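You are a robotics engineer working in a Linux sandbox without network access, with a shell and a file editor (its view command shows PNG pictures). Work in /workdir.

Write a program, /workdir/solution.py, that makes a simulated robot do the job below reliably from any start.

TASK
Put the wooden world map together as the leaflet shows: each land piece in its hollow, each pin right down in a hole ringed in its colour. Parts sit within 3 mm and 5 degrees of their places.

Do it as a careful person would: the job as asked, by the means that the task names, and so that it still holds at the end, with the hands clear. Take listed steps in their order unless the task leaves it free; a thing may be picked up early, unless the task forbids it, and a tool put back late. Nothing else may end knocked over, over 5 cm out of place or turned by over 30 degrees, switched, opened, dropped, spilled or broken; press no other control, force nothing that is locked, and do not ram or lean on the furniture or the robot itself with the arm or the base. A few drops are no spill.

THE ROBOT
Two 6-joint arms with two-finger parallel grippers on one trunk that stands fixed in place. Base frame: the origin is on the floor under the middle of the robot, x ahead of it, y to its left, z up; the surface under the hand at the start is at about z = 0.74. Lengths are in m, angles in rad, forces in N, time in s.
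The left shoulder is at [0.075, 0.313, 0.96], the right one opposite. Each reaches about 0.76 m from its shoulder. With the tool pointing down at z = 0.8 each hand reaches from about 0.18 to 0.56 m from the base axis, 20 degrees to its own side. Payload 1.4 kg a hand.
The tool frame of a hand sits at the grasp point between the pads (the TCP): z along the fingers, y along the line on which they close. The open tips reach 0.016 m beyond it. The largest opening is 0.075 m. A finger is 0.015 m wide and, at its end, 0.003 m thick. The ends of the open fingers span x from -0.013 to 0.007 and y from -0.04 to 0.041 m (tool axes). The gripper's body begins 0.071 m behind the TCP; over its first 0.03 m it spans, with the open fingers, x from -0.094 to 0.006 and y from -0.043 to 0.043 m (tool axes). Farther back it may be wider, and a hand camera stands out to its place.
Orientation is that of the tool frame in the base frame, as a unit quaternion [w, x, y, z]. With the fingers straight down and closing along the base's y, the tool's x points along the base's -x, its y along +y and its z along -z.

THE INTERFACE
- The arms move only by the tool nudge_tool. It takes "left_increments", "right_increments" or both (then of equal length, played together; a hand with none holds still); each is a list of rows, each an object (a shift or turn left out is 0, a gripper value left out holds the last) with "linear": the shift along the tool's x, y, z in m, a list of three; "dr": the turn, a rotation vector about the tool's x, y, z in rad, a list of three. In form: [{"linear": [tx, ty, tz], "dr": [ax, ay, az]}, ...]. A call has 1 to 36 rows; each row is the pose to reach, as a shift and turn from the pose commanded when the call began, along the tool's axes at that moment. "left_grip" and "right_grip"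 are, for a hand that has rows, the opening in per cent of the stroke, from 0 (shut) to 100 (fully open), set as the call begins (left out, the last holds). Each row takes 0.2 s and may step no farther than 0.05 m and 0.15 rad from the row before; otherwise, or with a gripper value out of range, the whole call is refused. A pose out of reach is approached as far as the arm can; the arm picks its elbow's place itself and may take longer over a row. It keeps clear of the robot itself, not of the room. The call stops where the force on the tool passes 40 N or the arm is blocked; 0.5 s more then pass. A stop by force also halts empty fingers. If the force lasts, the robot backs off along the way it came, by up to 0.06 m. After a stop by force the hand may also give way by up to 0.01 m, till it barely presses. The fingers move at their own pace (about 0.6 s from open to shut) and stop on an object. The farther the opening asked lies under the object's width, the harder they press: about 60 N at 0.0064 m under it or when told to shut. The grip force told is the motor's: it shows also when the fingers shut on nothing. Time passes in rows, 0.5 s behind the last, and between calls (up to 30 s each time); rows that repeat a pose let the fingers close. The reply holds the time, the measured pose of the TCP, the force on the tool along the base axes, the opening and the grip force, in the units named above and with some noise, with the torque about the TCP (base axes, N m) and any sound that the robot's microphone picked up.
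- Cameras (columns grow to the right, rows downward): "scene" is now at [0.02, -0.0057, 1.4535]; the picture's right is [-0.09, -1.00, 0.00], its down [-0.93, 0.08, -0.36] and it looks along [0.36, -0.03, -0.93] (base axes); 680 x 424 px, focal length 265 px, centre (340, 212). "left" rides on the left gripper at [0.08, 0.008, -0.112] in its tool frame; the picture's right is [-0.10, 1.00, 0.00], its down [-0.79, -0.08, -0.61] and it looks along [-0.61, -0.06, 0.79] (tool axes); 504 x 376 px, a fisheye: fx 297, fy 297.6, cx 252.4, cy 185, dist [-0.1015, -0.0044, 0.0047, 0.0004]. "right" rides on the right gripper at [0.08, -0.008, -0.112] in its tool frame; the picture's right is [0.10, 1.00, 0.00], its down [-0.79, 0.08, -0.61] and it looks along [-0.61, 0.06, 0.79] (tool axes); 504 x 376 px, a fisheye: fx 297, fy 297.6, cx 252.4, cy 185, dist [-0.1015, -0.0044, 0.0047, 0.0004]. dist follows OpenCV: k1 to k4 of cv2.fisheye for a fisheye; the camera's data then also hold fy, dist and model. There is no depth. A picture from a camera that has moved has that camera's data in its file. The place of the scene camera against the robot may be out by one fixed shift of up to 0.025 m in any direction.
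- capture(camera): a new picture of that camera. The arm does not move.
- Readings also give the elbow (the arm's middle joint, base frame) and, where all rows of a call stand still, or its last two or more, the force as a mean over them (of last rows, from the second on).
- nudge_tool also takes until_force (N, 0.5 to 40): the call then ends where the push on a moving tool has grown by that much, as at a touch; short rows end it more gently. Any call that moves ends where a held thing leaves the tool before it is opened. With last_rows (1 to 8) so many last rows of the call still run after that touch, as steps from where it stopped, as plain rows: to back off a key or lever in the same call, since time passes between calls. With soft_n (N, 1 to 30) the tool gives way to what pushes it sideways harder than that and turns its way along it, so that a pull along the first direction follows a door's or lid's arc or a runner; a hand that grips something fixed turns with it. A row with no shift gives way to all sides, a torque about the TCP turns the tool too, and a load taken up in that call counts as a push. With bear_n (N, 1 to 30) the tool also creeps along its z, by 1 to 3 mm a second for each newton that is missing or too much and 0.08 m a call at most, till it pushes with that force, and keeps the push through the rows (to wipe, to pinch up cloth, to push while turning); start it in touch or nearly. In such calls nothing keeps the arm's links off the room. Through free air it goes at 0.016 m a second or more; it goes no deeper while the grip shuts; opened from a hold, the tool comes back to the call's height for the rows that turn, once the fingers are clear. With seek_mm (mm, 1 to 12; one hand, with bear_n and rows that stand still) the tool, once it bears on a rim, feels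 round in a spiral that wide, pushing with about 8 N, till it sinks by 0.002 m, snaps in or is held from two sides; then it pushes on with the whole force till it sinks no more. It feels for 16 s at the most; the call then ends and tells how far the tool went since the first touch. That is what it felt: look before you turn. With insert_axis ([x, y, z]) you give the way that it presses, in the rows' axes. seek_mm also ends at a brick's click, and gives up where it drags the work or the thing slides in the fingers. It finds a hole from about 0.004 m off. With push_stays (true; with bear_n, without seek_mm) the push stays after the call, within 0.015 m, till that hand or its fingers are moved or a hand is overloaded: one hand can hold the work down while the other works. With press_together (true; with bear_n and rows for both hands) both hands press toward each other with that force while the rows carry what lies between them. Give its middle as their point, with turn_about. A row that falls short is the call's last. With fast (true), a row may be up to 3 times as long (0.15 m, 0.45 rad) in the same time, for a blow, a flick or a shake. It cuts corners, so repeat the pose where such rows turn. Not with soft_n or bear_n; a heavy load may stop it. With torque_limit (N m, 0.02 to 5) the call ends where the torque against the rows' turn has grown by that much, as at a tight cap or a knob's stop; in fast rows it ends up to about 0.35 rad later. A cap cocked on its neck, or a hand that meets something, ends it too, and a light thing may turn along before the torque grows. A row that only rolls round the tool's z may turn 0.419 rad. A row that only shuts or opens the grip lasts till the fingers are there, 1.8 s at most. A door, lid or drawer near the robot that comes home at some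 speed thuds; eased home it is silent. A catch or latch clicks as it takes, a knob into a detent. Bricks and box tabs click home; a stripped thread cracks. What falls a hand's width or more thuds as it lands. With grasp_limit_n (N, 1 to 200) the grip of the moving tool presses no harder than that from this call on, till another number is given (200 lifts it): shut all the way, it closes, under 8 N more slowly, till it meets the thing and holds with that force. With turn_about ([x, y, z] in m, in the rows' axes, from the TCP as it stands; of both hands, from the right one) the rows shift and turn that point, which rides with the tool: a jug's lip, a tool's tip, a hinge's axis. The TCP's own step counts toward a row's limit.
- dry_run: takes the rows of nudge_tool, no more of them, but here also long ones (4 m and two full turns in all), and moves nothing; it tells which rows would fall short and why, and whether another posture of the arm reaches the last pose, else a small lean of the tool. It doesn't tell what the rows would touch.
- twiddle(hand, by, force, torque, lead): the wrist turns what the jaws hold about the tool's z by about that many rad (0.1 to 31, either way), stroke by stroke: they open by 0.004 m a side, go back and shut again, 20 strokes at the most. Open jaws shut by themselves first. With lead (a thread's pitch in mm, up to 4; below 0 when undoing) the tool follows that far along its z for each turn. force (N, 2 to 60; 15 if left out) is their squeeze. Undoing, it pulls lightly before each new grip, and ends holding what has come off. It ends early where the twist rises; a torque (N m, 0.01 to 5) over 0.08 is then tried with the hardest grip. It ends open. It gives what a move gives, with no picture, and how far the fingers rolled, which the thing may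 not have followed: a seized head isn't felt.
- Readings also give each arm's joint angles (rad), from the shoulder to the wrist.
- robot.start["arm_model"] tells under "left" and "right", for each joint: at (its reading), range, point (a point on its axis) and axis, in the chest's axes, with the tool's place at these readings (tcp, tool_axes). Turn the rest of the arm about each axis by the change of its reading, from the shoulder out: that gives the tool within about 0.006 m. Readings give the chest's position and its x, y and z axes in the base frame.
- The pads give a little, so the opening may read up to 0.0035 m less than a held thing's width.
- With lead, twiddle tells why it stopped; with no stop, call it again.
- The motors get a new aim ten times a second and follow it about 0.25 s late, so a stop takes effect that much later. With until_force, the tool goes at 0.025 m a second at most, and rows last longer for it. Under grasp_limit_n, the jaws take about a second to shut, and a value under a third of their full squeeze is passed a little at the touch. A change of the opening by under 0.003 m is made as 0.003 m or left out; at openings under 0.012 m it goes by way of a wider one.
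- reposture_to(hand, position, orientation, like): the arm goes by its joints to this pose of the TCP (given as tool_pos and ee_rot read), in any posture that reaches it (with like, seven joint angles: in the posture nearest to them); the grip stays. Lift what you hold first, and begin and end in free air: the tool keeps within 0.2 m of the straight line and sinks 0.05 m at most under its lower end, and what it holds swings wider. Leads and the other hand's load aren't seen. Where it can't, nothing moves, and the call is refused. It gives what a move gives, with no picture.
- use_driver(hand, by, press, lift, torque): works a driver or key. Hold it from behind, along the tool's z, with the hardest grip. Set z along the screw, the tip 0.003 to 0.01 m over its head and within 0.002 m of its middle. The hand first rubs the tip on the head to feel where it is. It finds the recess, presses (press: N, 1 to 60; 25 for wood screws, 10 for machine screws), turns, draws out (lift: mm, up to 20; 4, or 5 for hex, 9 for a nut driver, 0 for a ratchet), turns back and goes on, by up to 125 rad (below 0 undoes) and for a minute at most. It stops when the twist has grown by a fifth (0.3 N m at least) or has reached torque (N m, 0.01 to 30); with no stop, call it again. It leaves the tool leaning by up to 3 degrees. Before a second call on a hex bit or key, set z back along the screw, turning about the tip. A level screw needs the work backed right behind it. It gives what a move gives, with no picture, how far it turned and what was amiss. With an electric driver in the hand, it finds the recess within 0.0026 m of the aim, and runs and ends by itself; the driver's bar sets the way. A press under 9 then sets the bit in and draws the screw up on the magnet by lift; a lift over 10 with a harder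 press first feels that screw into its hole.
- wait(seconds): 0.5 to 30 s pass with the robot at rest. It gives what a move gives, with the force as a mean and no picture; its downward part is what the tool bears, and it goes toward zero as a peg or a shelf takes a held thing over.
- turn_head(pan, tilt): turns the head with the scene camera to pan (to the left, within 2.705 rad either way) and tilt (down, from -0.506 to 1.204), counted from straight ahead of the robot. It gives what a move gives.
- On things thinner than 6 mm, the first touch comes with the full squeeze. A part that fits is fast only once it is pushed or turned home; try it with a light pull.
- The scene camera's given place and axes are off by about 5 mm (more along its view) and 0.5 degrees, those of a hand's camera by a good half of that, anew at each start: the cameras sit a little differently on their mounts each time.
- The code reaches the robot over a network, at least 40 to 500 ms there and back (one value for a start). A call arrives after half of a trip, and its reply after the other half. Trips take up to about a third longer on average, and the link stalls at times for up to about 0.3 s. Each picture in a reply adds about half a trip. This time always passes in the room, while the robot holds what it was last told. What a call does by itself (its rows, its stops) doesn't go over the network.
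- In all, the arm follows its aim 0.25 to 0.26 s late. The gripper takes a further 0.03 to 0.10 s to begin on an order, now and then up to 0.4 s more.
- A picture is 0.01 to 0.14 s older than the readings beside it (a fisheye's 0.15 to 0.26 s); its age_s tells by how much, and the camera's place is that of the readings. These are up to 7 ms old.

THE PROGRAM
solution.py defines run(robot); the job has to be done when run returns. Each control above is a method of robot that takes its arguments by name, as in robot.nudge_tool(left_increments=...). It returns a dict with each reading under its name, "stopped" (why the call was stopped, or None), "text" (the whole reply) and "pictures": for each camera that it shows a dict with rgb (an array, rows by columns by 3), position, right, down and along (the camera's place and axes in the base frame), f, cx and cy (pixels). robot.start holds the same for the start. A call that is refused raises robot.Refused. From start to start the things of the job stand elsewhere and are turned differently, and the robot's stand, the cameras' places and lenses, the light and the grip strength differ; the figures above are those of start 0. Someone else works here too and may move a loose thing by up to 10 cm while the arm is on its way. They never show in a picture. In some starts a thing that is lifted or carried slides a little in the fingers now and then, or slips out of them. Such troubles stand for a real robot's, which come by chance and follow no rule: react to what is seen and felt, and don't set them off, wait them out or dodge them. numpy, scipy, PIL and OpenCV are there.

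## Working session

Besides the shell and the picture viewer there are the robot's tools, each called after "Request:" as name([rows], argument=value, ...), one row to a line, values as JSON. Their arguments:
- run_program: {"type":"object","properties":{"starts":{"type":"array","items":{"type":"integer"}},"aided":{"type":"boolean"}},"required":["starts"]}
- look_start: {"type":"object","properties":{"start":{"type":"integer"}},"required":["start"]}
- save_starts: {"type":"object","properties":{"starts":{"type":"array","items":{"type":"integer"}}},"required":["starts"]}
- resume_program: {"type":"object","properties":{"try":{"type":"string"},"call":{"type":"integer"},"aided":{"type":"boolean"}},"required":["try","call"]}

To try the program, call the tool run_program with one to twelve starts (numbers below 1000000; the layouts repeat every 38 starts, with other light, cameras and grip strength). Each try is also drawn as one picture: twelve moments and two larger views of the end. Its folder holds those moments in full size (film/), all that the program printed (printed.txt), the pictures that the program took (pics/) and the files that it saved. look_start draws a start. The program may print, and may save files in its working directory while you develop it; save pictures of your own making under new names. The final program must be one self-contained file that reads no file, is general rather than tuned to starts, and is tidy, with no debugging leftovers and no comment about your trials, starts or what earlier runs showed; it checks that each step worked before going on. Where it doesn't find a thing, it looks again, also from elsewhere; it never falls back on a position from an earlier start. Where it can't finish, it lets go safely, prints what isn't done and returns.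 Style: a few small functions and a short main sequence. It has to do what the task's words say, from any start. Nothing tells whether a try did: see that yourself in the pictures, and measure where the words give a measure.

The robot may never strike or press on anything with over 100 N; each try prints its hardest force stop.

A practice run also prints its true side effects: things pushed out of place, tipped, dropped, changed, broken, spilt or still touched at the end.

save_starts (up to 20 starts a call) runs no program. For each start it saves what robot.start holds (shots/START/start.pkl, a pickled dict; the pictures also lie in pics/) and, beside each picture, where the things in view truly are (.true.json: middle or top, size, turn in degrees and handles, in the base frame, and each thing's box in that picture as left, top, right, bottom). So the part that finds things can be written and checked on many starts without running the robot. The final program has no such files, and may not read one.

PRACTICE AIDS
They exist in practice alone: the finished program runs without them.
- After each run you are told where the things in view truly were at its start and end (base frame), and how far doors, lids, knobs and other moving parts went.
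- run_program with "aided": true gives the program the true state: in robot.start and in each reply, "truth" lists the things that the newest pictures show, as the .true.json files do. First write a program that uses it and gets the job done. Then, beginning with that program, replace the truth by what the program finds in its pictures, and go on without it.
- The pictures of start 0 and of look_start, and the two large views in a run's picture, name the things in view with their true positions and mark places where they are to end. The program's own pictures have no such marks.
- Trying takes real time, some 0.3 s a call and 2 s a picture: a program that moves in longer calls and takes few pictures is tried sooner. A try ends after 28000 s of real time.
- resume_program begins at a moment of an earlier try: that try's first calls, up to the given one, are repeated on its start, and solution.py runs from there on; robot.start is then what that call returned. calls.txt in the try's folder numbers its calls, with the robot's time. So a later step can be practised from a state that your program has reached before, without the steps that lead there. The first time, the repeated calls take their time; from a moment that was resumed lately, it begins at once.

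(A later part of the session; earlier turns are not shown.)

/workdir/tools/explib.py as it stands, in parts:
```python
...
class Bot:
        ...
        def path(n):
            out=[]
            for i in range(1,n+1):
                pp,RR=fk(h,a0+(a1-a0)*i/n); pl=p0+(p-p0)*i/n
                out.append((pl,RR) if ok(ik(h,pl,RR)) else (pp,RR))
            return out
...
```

```bash
cd /workdir && cmp solution.py final_073.py && echo same; ls; ls tools; wc -l solution.py
```

```text
same
final_033.py
final_043.py
final_046.py
final_051.py
final_054.py
final_066.py
final_067.py
final_069.py
final_073.py
pics
runs
shots
solution.py
src
src_v1
src_v10
src_v11
src_v12
src_v13
src_v14
src_v15
src_v16
src_v17
src_v2
src_v3
src_v4
src_v5
src_v6
src_v7
src_v8
src_v9
start0
tools
v
at.py
ba_board.py
ba_finger.py
ba_joint.py
ba_piece.py
board.pkl
build.py
cam.py
crop.py
ed.py
edge.py
exp1.py
exp2.py
exp3.py
exp4.py
exp5.py
explib.py
full.py
init_model.py
kin.py
kinfit.py
last.py
lib.py
mont.py
pr.sh
rectv.py
rep.py
replay.py
sb.sh
seq.py
shim.py
t_637.py
t_637b.py
t_655.py
t_693.py
t_778.py
t_788.py
t_again.py
t_askew.py
t_att.py
t_bias.py
t_bite.py
t_body.py
t_cal.py
t_check.py
t_check2.py
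t_check3.py
t_check4.py
t_chk.py
t_class.py
t_det.py
t_empty.py
t_entry.py
t_felt.py
t_first.py
t_fuzz.py
t_hand.py
t_holder.py
t_holds.py
t_inhand.py
t_ins.py
t_inset.py
t_insp.py
t_land.py
t_leaf.py
t_leaf2.py
t_let.py
t_let2.py
t_let3.py
t_lie.py
t_log.py
t_mock.py
t_mount.py
t_na.py
t_noway.py
t_noway2.py
t_over.py
t_pin0.py
t_pin1.py
t_pinch2.py
t_plan.py
t_press.py
t_pressplan.py
t_push.py
t_res.py
t_seat.py
t_side.py
t_stat.py
t_stuck.py
t_stuck2.py
t_survey.py
t_tilt.py
t_track.py
t_true.py
t_under.py
t_wayout.py
t_x.py
t_xy.py
t_z.py
view.py
x_788.py
x_body.py
x_deep.py
x_neg.py
x_push.py
x_runup.py
x_self.py
x_stuck.py
x_stuck2.py
x_sync.py
x_tilt.py
zoom.py
zoom2.py
1833 solution.py
```

```bash
cd /workdir && python tools/last.py 073_start826:5 073_start826:3 073_start829:3 073_start815:3 073_start832:1; cat tools/last.py; cat tools/seq.py
```

```text
"""last.py RUN:k ...  crops of the k-th last picture"""
import sys,glob,cv2,numpy as np
ims=[]
for a in sys.argv[1:]:
    r,k=a.split(':'); f=sorted(glob.glob(f'/workdir/runs/{r}/pics/*.png'),key=lambda f:int(f.split('/')[-1].split('_')[0]))[-int(k)]
    im=cv2.resize(cv2.imread(f)[20:200,150:350][::-1,::-1],None,fx=1.6,fy=1.6,interpolation=cv2.INTER_CUBIC); cv2.putText(im,a[-9:],(3,14),0,0.5,(0,255,255)); ims.append(im)
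while len(ims)%4: ims.append(0*ims[0])
cv2.imwrite('/workdir/v/m.png',np.vstack([np.hstack(ims[i:i+4]) for i in range(0,len(ims),4)]))
import glob,os,itertools,sys
for r in sys.argv[1:]:
    f=sorted(glob.glob(f'runs/{r}/pics/*.png'),key=lambda f:int(os.path.basename(f).split('_')[0]))
    seq=[(os.path.basename(x).split('_')[1][0],int(os.path.basename(x).split('_')[0])) for x in f][3:]
    out=[]
    for k,g in itertools.groupby(seq,key=lambda t:t[0]):
        g=list(g); out.append(f"{k}{len(g)}@{g[0][1]}")
    print(r,' '.join(out))
```

View /workdir/v/m.png

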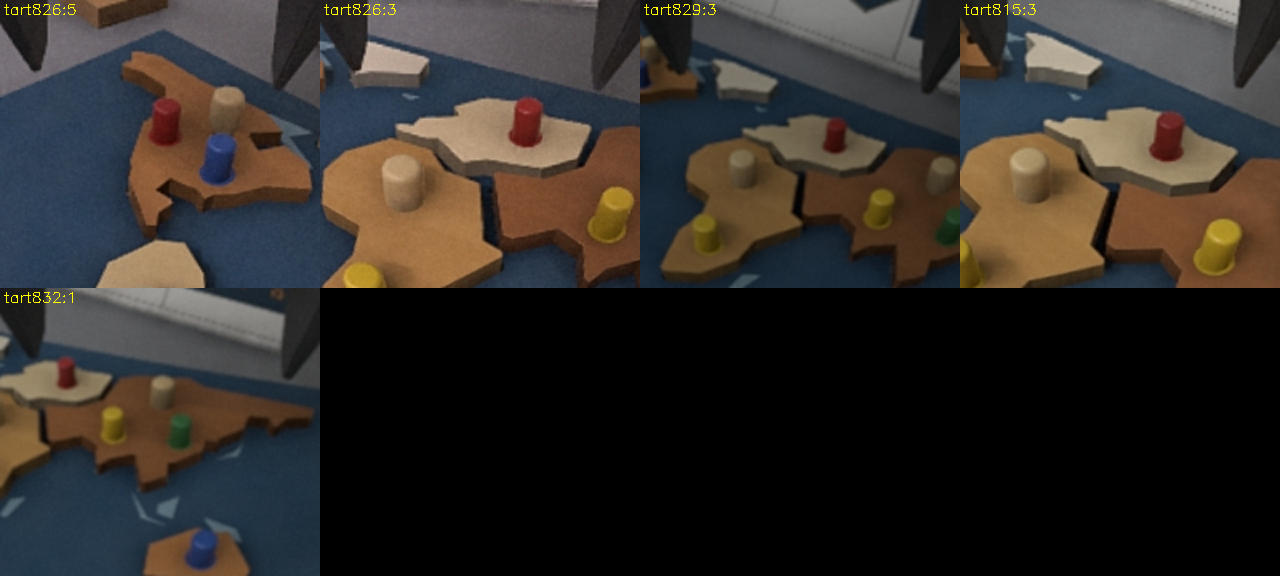

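```bash
cd /workdir; ls runs | tail -30; python tools/seq.py $(ls runs | grep '^073')
```

```text
068_start771
068_start774
068_start775
068_start776
068_start778
070_start779
070_start781
070_start783
070_start785
070_start788
070_start789
070_start790
070_start791
070_start792
070_start793
070_start795
070_start816
072_start788
073_start773
073_start796
073_start797
073_start805
073_start807
073_start815
073_start817
073_start818
073_start822
073_start826
073_start829
073_start832
073_start773 s1@6 l8@9 r8@34 s1@57 l8@60 r1@92 l10@96 r1@129 l13@132 r35@170 l7@275 r2@302 l7@317 r2@343 l7@354 r2@380 l7@391 r2@417 l7@429 r2@454 l7@466 r2@491 l8@502 r1@536 l9@539 r2@575 l1@580 r4@585
073_start796 s1@6 l8@9 r8@33 s1@56 l1@59 s1@63 l44@66 r30@191 l1@289 r8@292 l7@317 r2@343 l7@356 r2@383 l7@395 r2@421 l8@433 r1@468 l7@472 r2@500 l31@513 r2@624 l1@630 r1@633
073_start797 s1@5 l8@9 r8@33 s1@56 l2@59 r7@67 l7@94 r1@123 l1@128 r48@133 l7@278 r2@304 l1@311 r10@315 l1@359 r12@364 l1@412 r9@417 l8@452 r11@481 l7@529 r2@557 l7@569 r2@594 l7@606 r9@631
073_start805 s1@6 l8@10 r8@35 s1@58 l1@61 s1@65 l8@68 r1@98 l24@103 r36@171 l8@277 r2@306 l7@319 r2@344 l7@356 r2@381 l23@393 r2@485 l7@496 r2@522 l28@534 r1@640 l2@645 r4@652
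073_start807 s1@5 l8@8 r8@32 s1@55 l1@58 s1@62 l8@65 r1@95 l8@99 r1@128 l10@133 r32@163 l7@260 r2@287 l7@299 r2@324 l7@337 r2@362 l20@373 r2@459 l7@472 r2@497 l2@510 r1@522 l9@526 r2@559 l7@571 r2@597 l9@610 r2@646 l1@652 r4@657
073_start815 s1@6 l8@10 r8@34 s1@57 l1@60 s1@64 l1@67 s1@70 l8@73 r1@101 l19@105 r28@160 s1@240 r2@242 s1@247 r8@249 l7@272 r2@298 l7@310 r2@336 l7@349 r2@374 l16@387 r2@446 l7@459 r2@484 l35@498 r1@630 l2@635 r4@641
073_start817 s1@5 l8@9 r8@34 s1@57 l8@60 r1@89 l7@93 r1@119 l11@124 r32@156 l7@254 r1@280 l8@290 r2@318 l7@332 r2@357 l7@370 r2@395 l7@409 r2@435 l7@448 r2@473 l9@486 r1@523 l9@528 r2@565 l1@571 r4@576
073_start818 s1@6 l8@9 r8@37 s1@60 l1@63 s1@67 l2@70 s1@76 l2@79 s1@85 l1@87 s1@91 l2@94 s1@100 l2@102 s1@108 l29@110 r24@194 l1@269 r8@272 l7@296 r2@322 l8@335 r2@364 l15@375 r2@432 l19@443 r2@524 l7@536 r2@562 l31@574 r2@691 l1@697 r1@700
073_start822 s1@6 l8@9 r8@33 s1@56 l1@59 s1@63 l9@66 r3@96 s1@104 l35@106 r18@201 l1@256 r11@260 l1@293 r8@296 l7@320 r2@346 l7@358 r2@383 l7@397 r2@426 l7@438 r1@464 l51@475 r1@662 l2@666 r1@671
073_start826 s1@6 l8@10 r8@34 s1@57 l9@60 r1@93 l7@97 r1@122 l8@127 r33@153 l7@254 r2@280 l10@294 r2@329 l7@341 r2@366 l7@378 r2@403 l7@416 r2@442 l8@455 r2@484 l8@496 r2@524 l7@536 r9@561
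073_start829 s1@5 l8@9 r8@33 s1@55 l1@58 s1@62 l32@65 r42@162 l7@292 r2@318 l7@331 r2@358 l7@369 r2@395 l8@407 r1@440 l8@443 r2@473 l30@485 r4@597
073_start832 s1@6 l8@10 r8@35 s1@58 l1@61 s1@65 l2@68 s1@75 l2@78 s1@85 l9@89 r8@125 l9@152 r1@181 l9@184 r40@213 l7@325 r2@350 l7@361 r2@386 l7@399 r2@424 l15@436 r2@492 l7@504 r2@530 l7@542 r2@567 l7@579 r2@604 l7@617 r1@644 l1@655 r2@661 l3@668 r4@676
```

```bash
cd /workdir && ls runs/073_start807; for r in $(ls runs | grep '^073'); do echo "== $r: $(cat runs/$r/printed.txt | tr '\n' ' ' | cut -c1-300)"; grep -i -c -E 'left the|leaves|slip|thud|lost' runs/$r/calls.txt; done; sed -n 370,400p runs/073_start807/calls.txt | cut -c1-220; grep -n -E 'open\(|np\.load|imread|imwrite|truth|pickle' solution.py
```

```text
calls.txt
film
film.png
pics
printed.txt
solution.py
== 073_start773: The map is complete. 
0
== 073_start796: The map is complete. 
0
== 073_start797: The map is complete. 
0
== 073_start805: The map is complete. 
0
== 073_start807: The map is complete. 
0
== 073_start815: The map is complete. 
0
== 073_start817: The map is complete. 
0
== 073_start818: The map is complete. 
0
== 073_start822: The map is complete. 
0
== 073_start826: The map is complete. 
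0
== 073_start829: The map is complete. 
0
== 073_start832: The map is complete. 
0
370 813.1 s nudge_tool
371 813.2 s capture
372 813.4 s dry_run
373 815.5 s nudge_tool
374 816.5 s nudge_tool
375 816.6 s capture
376 817.6 s nudge_tool
377 819.0 s nudge_tool
378 822.4 s nudge_tool
379 825.2 s nudge_tool
380 825.3 s capture
381 829.0 s nudge_tool
382 829.1 s capture
383 830.5 s nudge_tool
384 830.6 s capture
385 831.8 s nudge_tool
386 832.8 s nudge_tool
387 833.8 s nudge_tool
388 834.7 s nudge_tool
389 836.3 s nudge_tool
390 836.4 s capture
391 839.6 s nudge_tool
392 844.4 s nudge_tool
393 847.8 s nudge_tool
394 847.9 s capture
395 849.8 s nudge_tool
396 849.8 s capture
397 854.5 s nudge_tool
398 854.6 s capture
399 857.6 s nudge_tool
400 862.2 s nudge_tool
```

```bash
cd /workdir && python - <<'E'
import glob,os,cv2,numpy as np
spans=[('807',373,458),('807',510,558),('832',436,491),('818',375,431),('818',443,523),('815',387,445),('805',393,484),('815',225,250)]
rows=[]
for s,a,b in spans:
    f=[x for x in sorted(glob.glob(f'runs/073_start{s}/pics/*.png'),key=lambda f:int(os.path.basename(f).split('_')[0])) if a<=int(os.path.basename(x).split('_')[0])<=b and 'scene' not in x]
    idx=np.unique(np.linspace(0,len(f)-1,10).round().astype(int))
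    ims=[]
    for i in idx:
        im=cv2.resize(cv2.imread(f[i])[10:230,130:370][::-1,::-1],(196,180)); cv2.putText(im,s+':'+os.path.basename(f[i])[:3],(3,12),0,0.45,(0,255,255)); ims.append(im)
    while len(ims)<10: ims.append(0*ims[0])
    rows.append(np.hstack(ims))
cv2.imwrite('v/m2.png',np.vstack(rows))
E
```

```text
(no output)
```

View /workdir/v/m2.png

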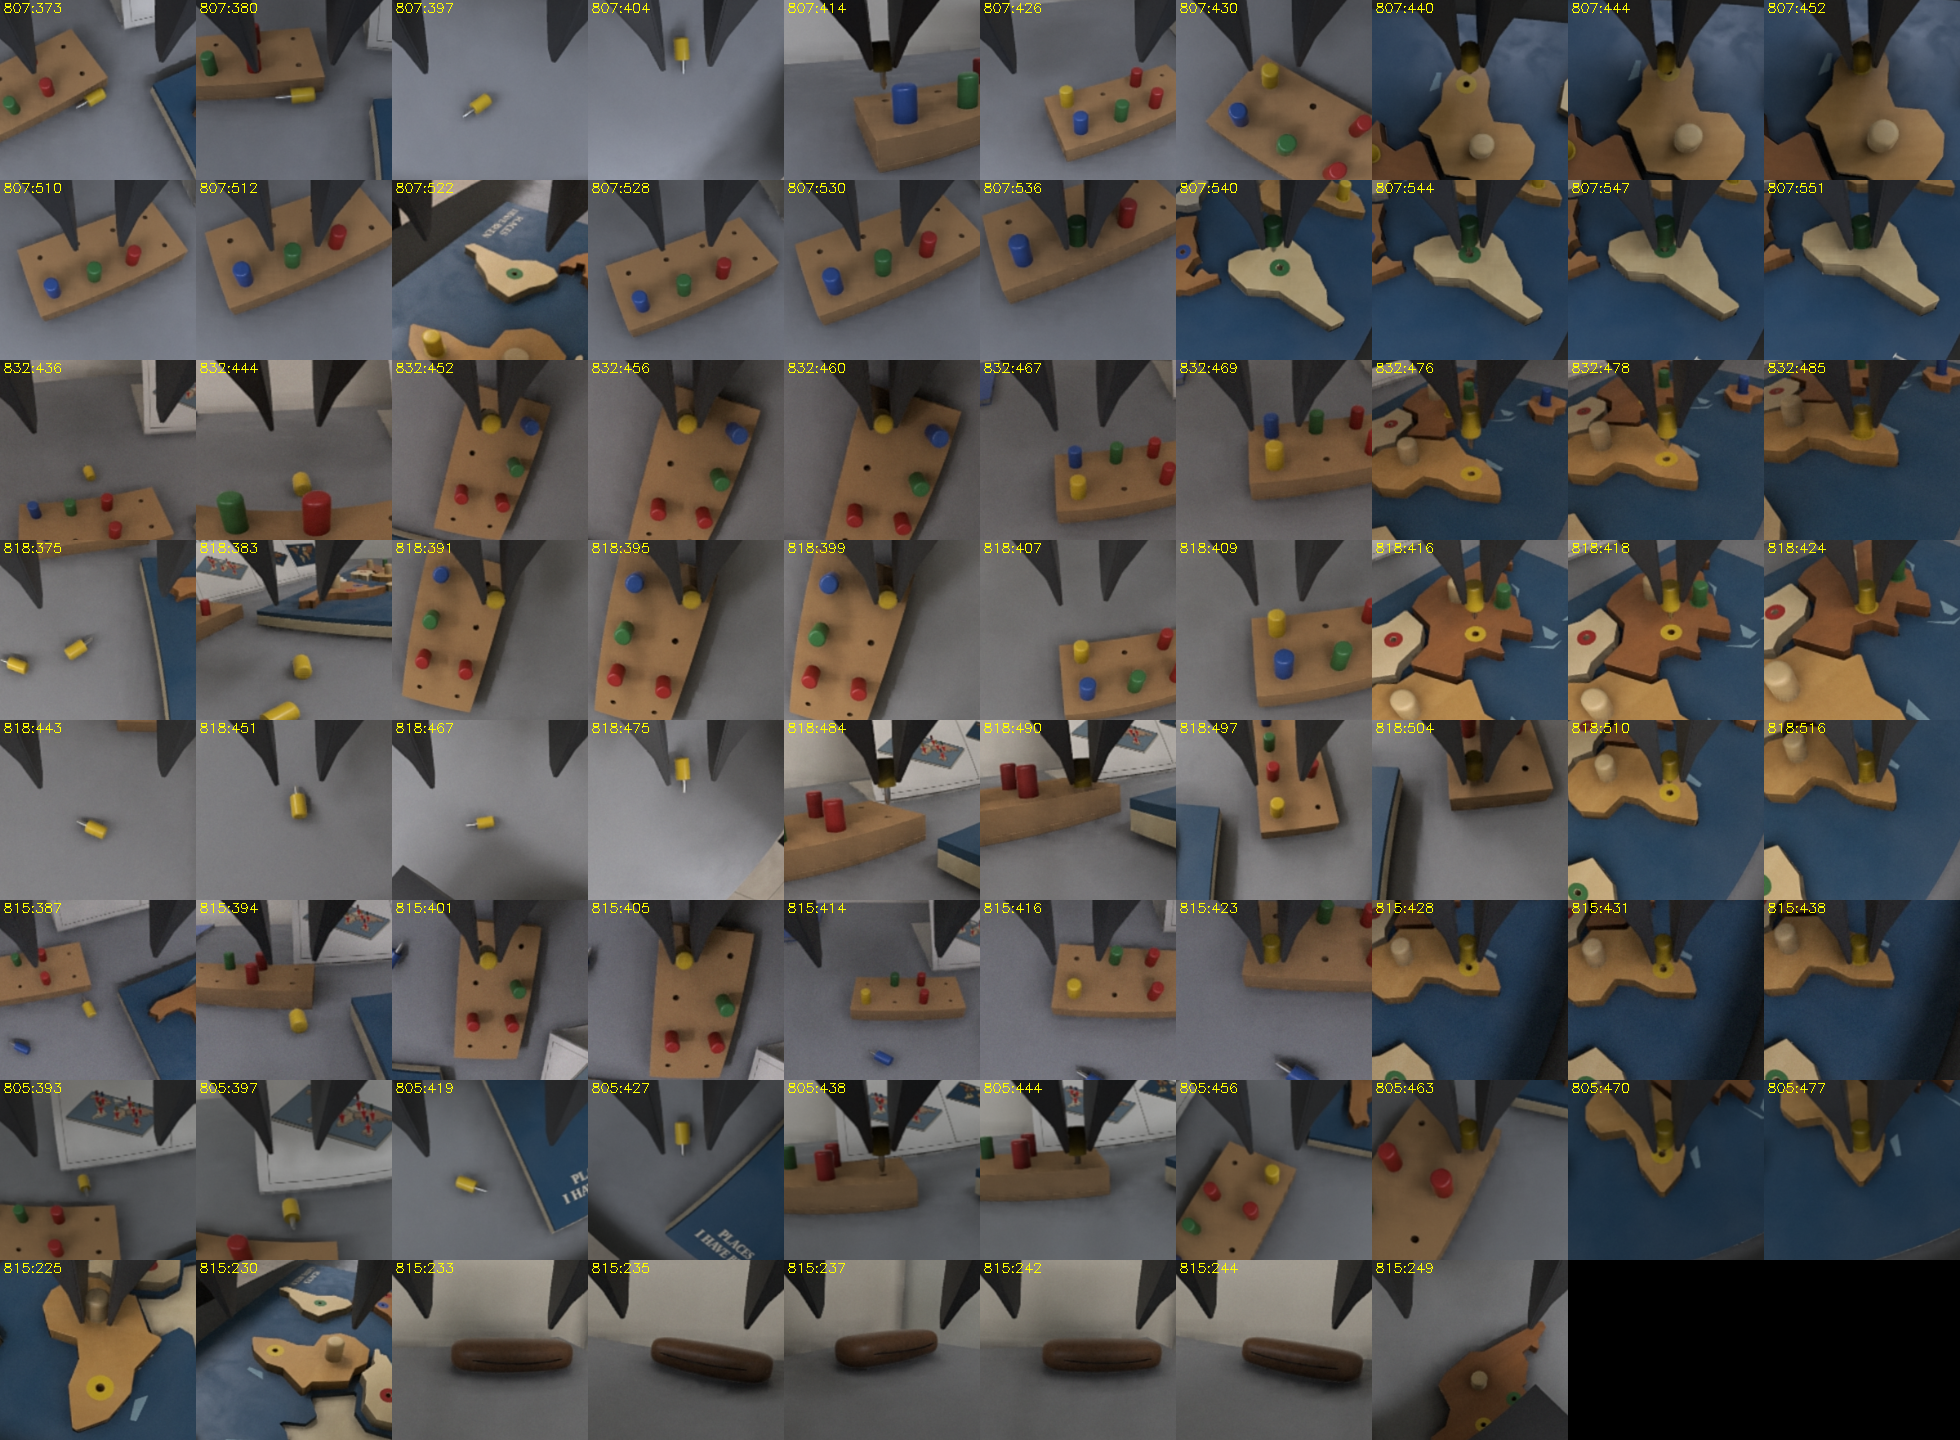

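```bash
cd /workdir && python - <<'E'
import glob,os,cv2,numpy as np
def sheet(spans,name):
    ims=[]
    for s,a,b in spans:
        f=[x for x in sorted(glob.glob(f'runs/073_start{s}/pics/*.png'),key=lambda f:int(os.path.basename(f).split('_')[0])) if a<=int(os.path.basename(x).split('_')[0])<=b and 'scene' not in x]
        for x in f:
            im=cv2.resize(cv2.imread(x)[10:230,130:370][::-1,::-1],(140,128)); cv2.putText(im,s+':'+os.path.basename(x)[:3],(3,11),0,0.4,(0,255,255)); ims.append(im)
    while len(ims)%14: ims.append(0*ims[0])
    cv2.imwrite(name,np.vstack([np.hstack(ims[i:i+14]) for i in range(0,len(ims),14)]))
sheet([('822',438,661),('815',498,629),('796',513,623),('832',617,676)],'v/m3.png')
sheet([('805',534,639),('818',574,690),('829',485,596),('797',311,528)],'v/m4.png')
E
```

```text
(no output)
```

View /workdir/v/m3.png

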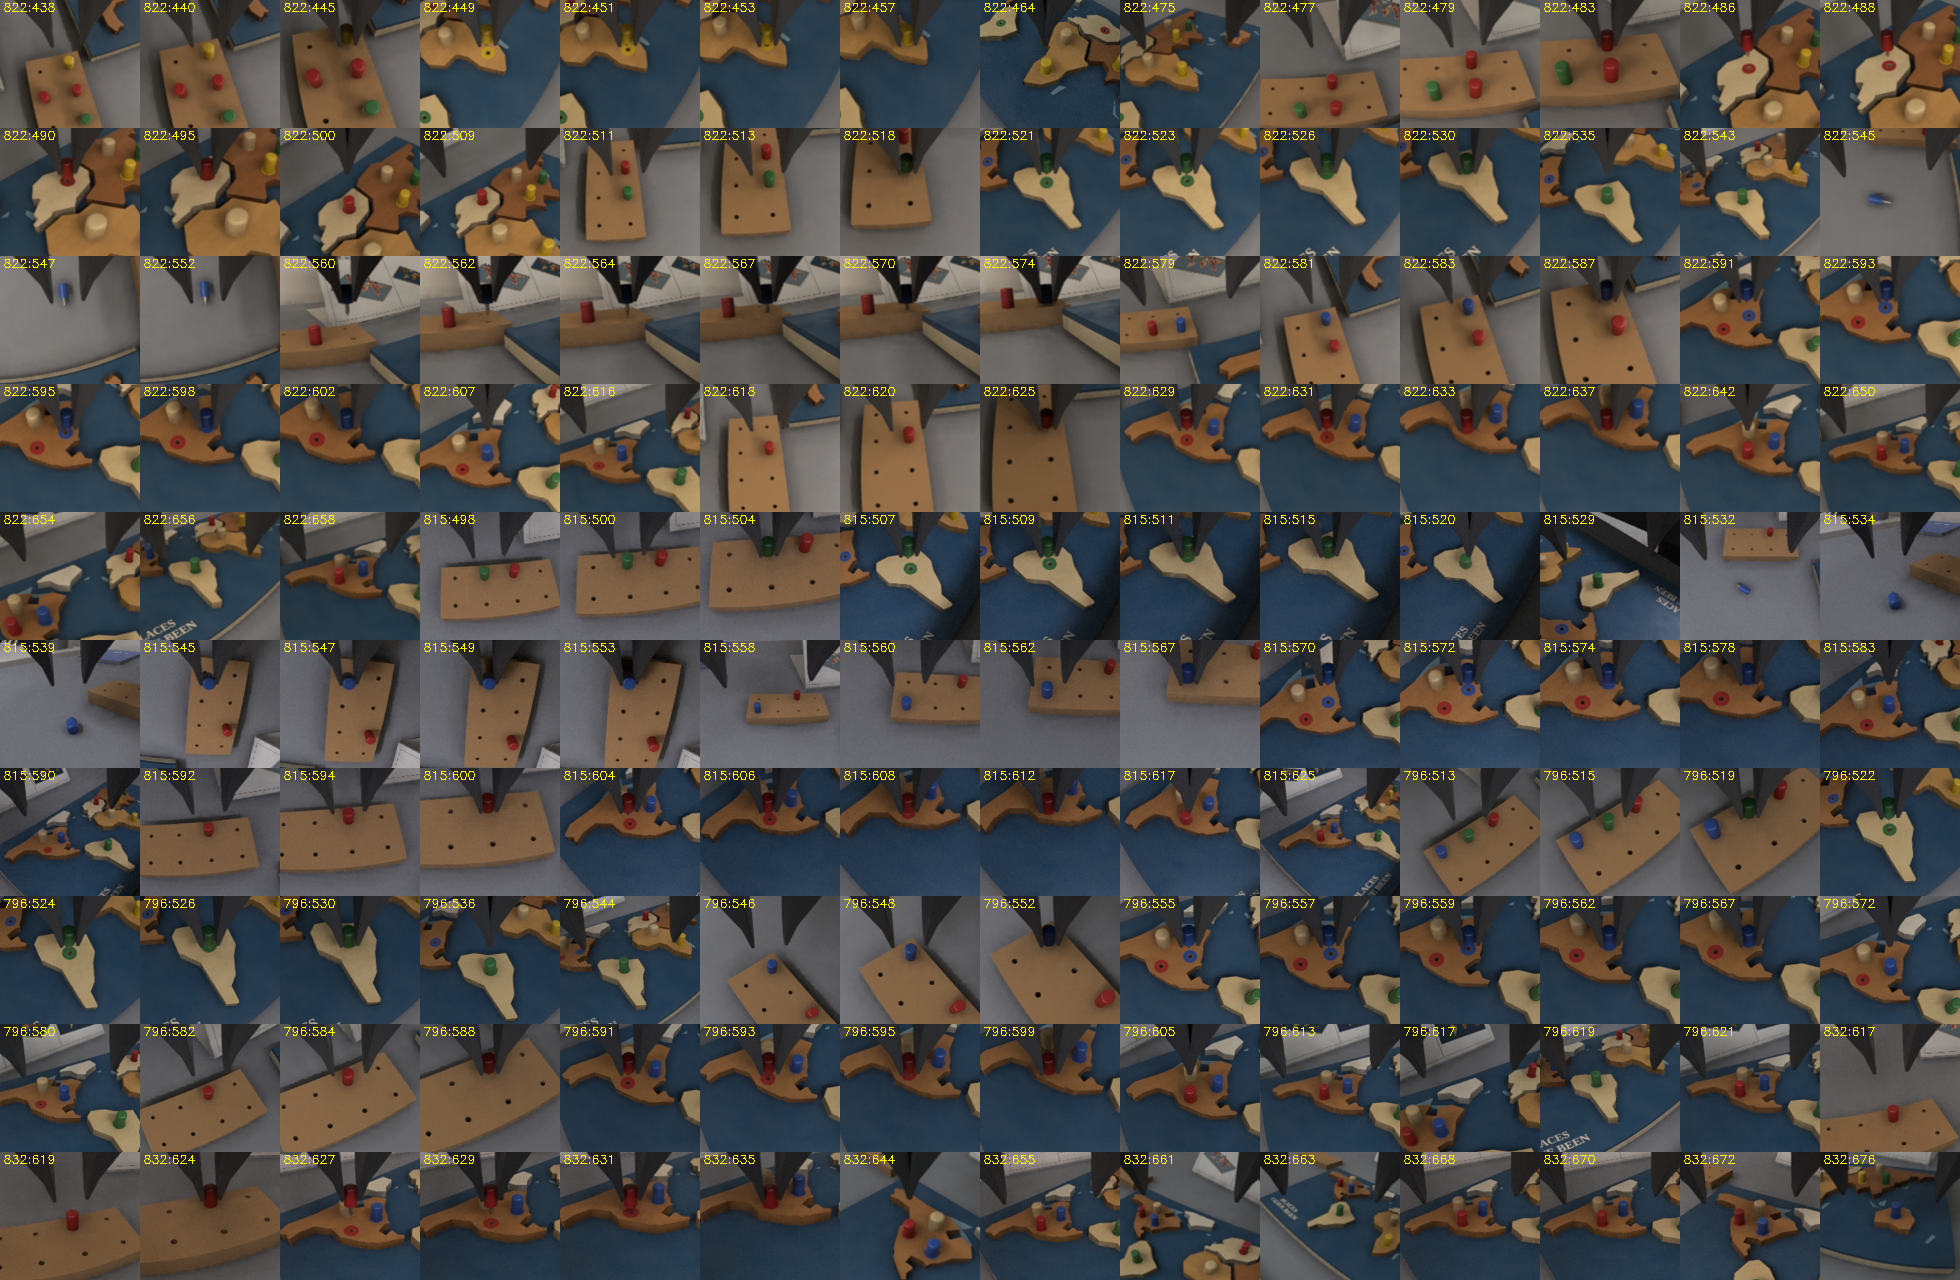

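View /workdir/v/m4.png

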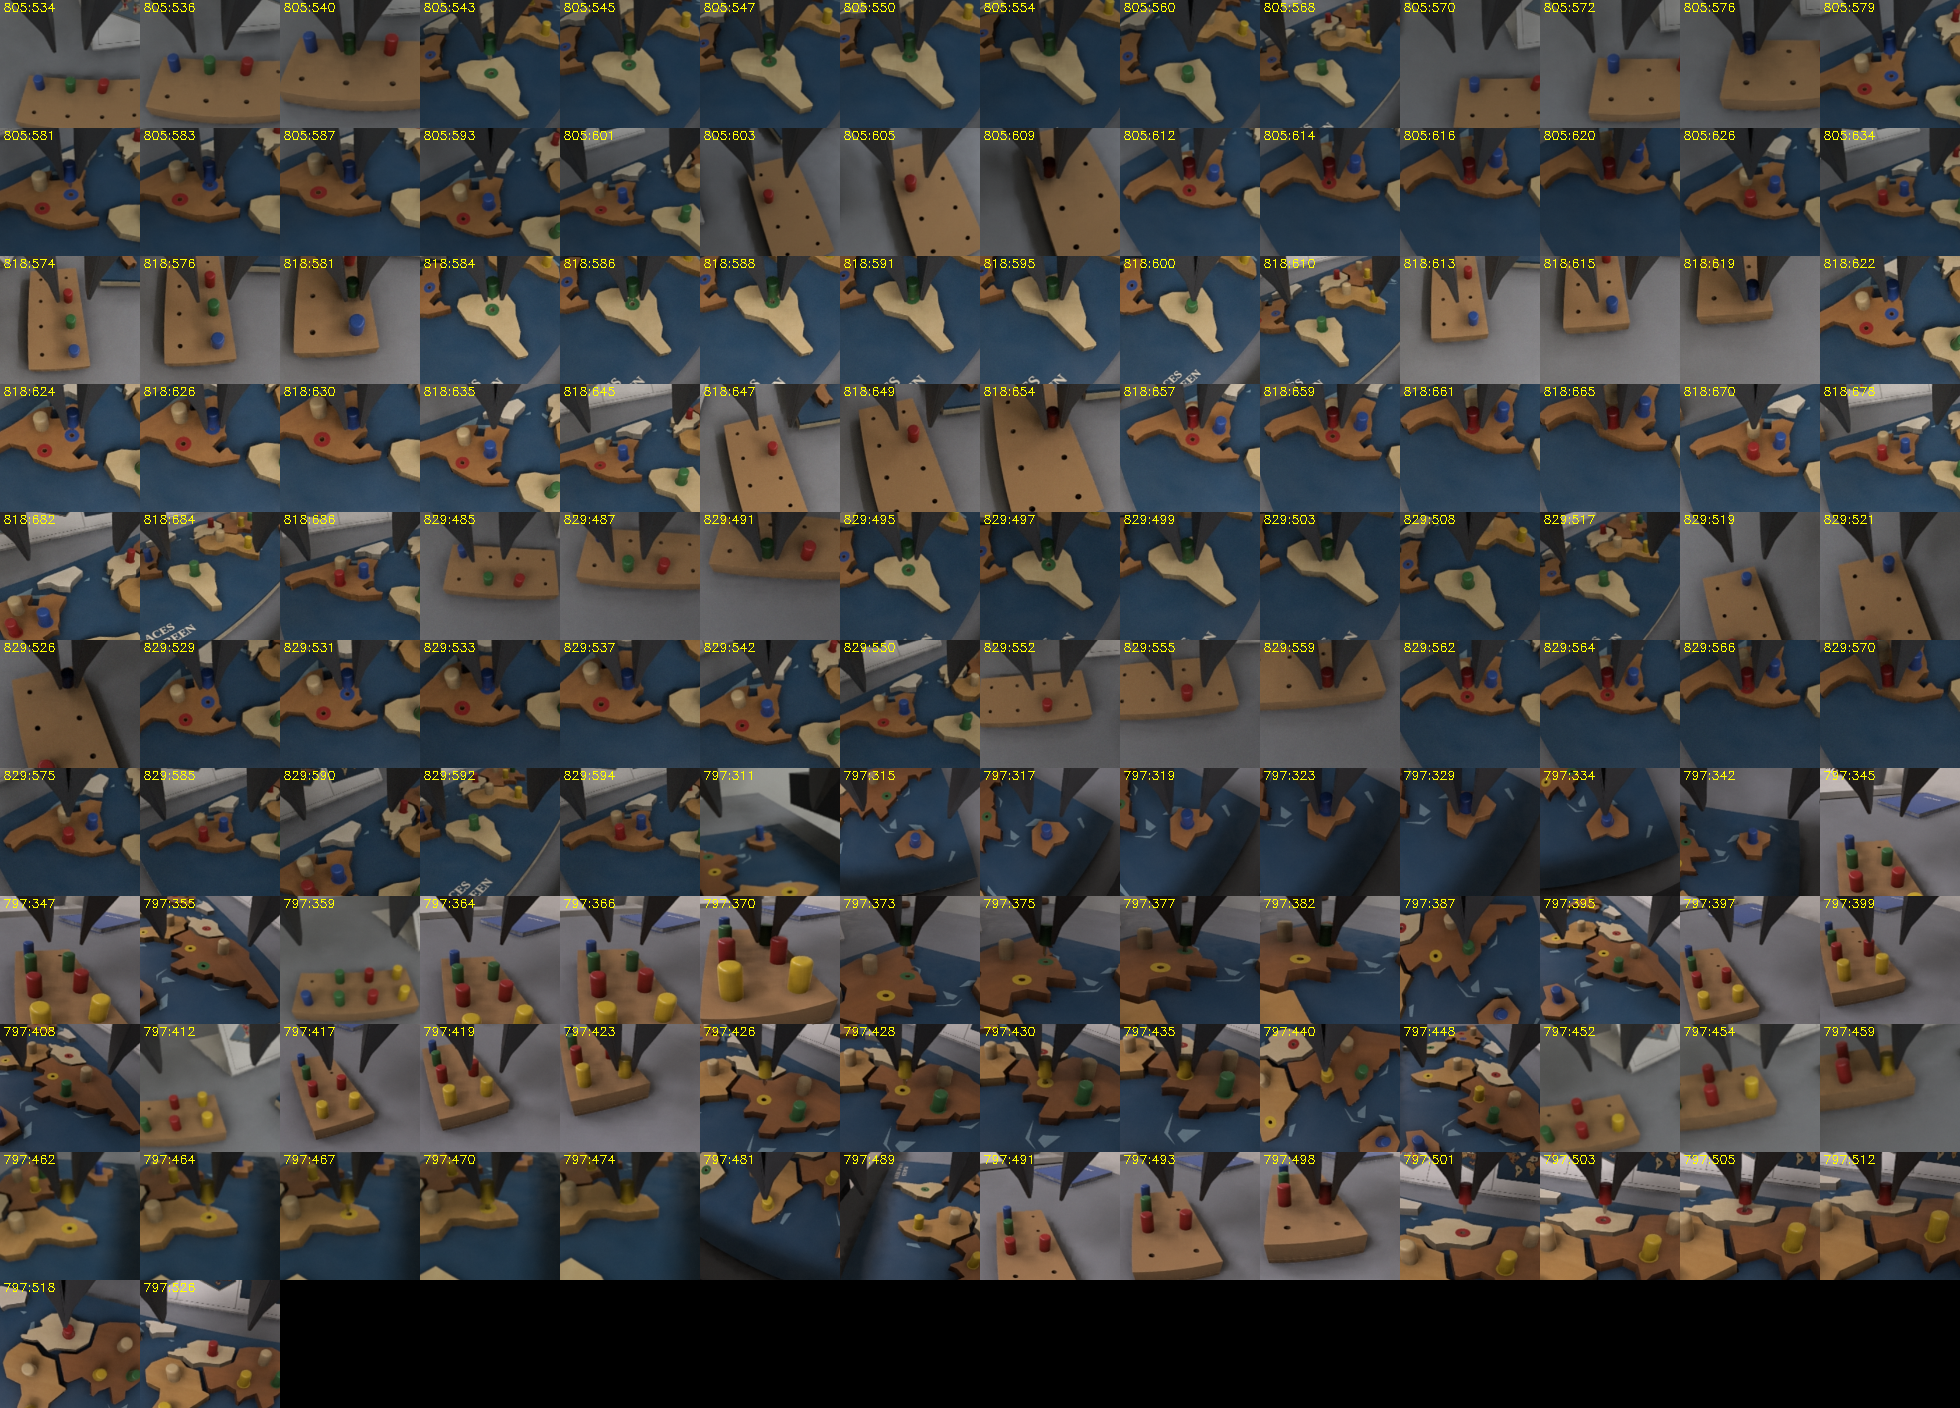

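```bash
cd /workdir && cmp solution.py runs/073_start807/solution.py && echo same_as_run && python - <<'E'
import glob,os,cv2,numpy as np
ims=[]
for s in ['805','807','815','818','822','832']:
    f=sorted(glob.glob(f'runs/073_start{s}/pics/*scene*.png'),key=lambda f:int(os.path.basename(f).split('_')[0]))[1]
    im=cv2.resize(cv2.imread(f)[70:290,150:450],None,fx=2.1,fy=2.1,interpolation=cv2.INTER_CUBIC); cv2.putText(im,s+':'+os.path.basename(f)[:3],(3,16),0,0.6,(0,255,255)); ims.append(im)
cv2.imwrite('v/m5.png',np.vstack([np.hstack(ims[:3]),np.hstack(ims[3:])]))
E
```

```text
same_as_run
```

View /workdir/v/m5.png

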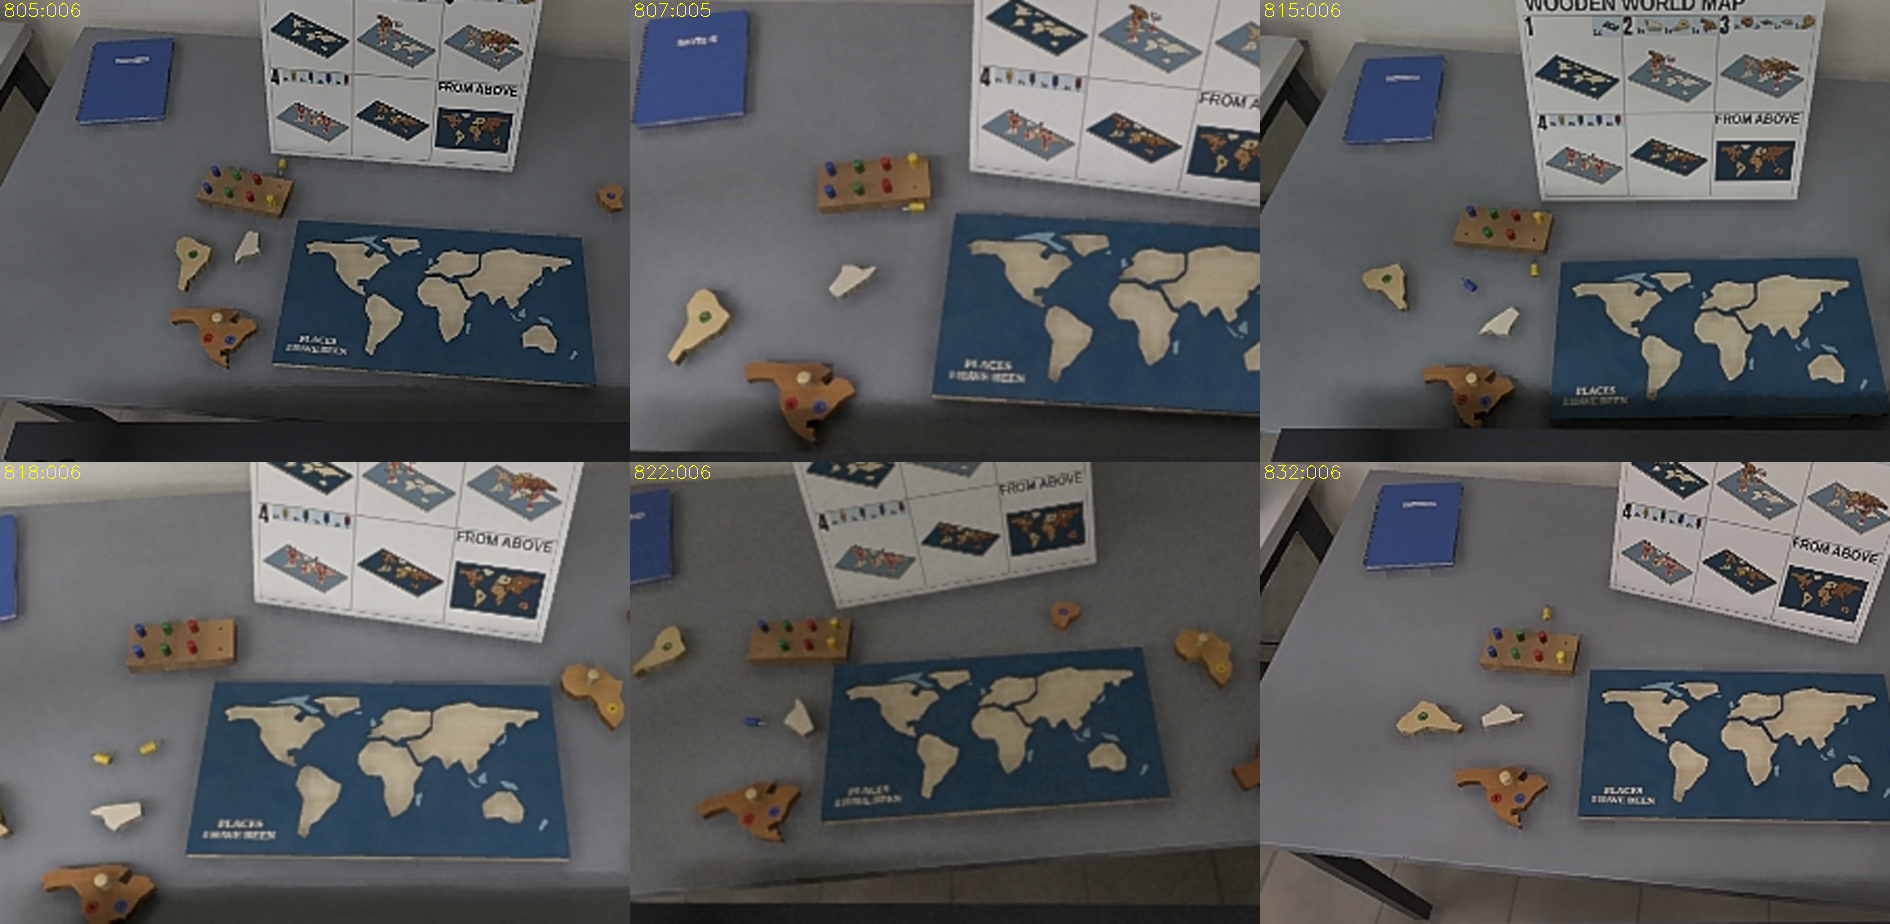

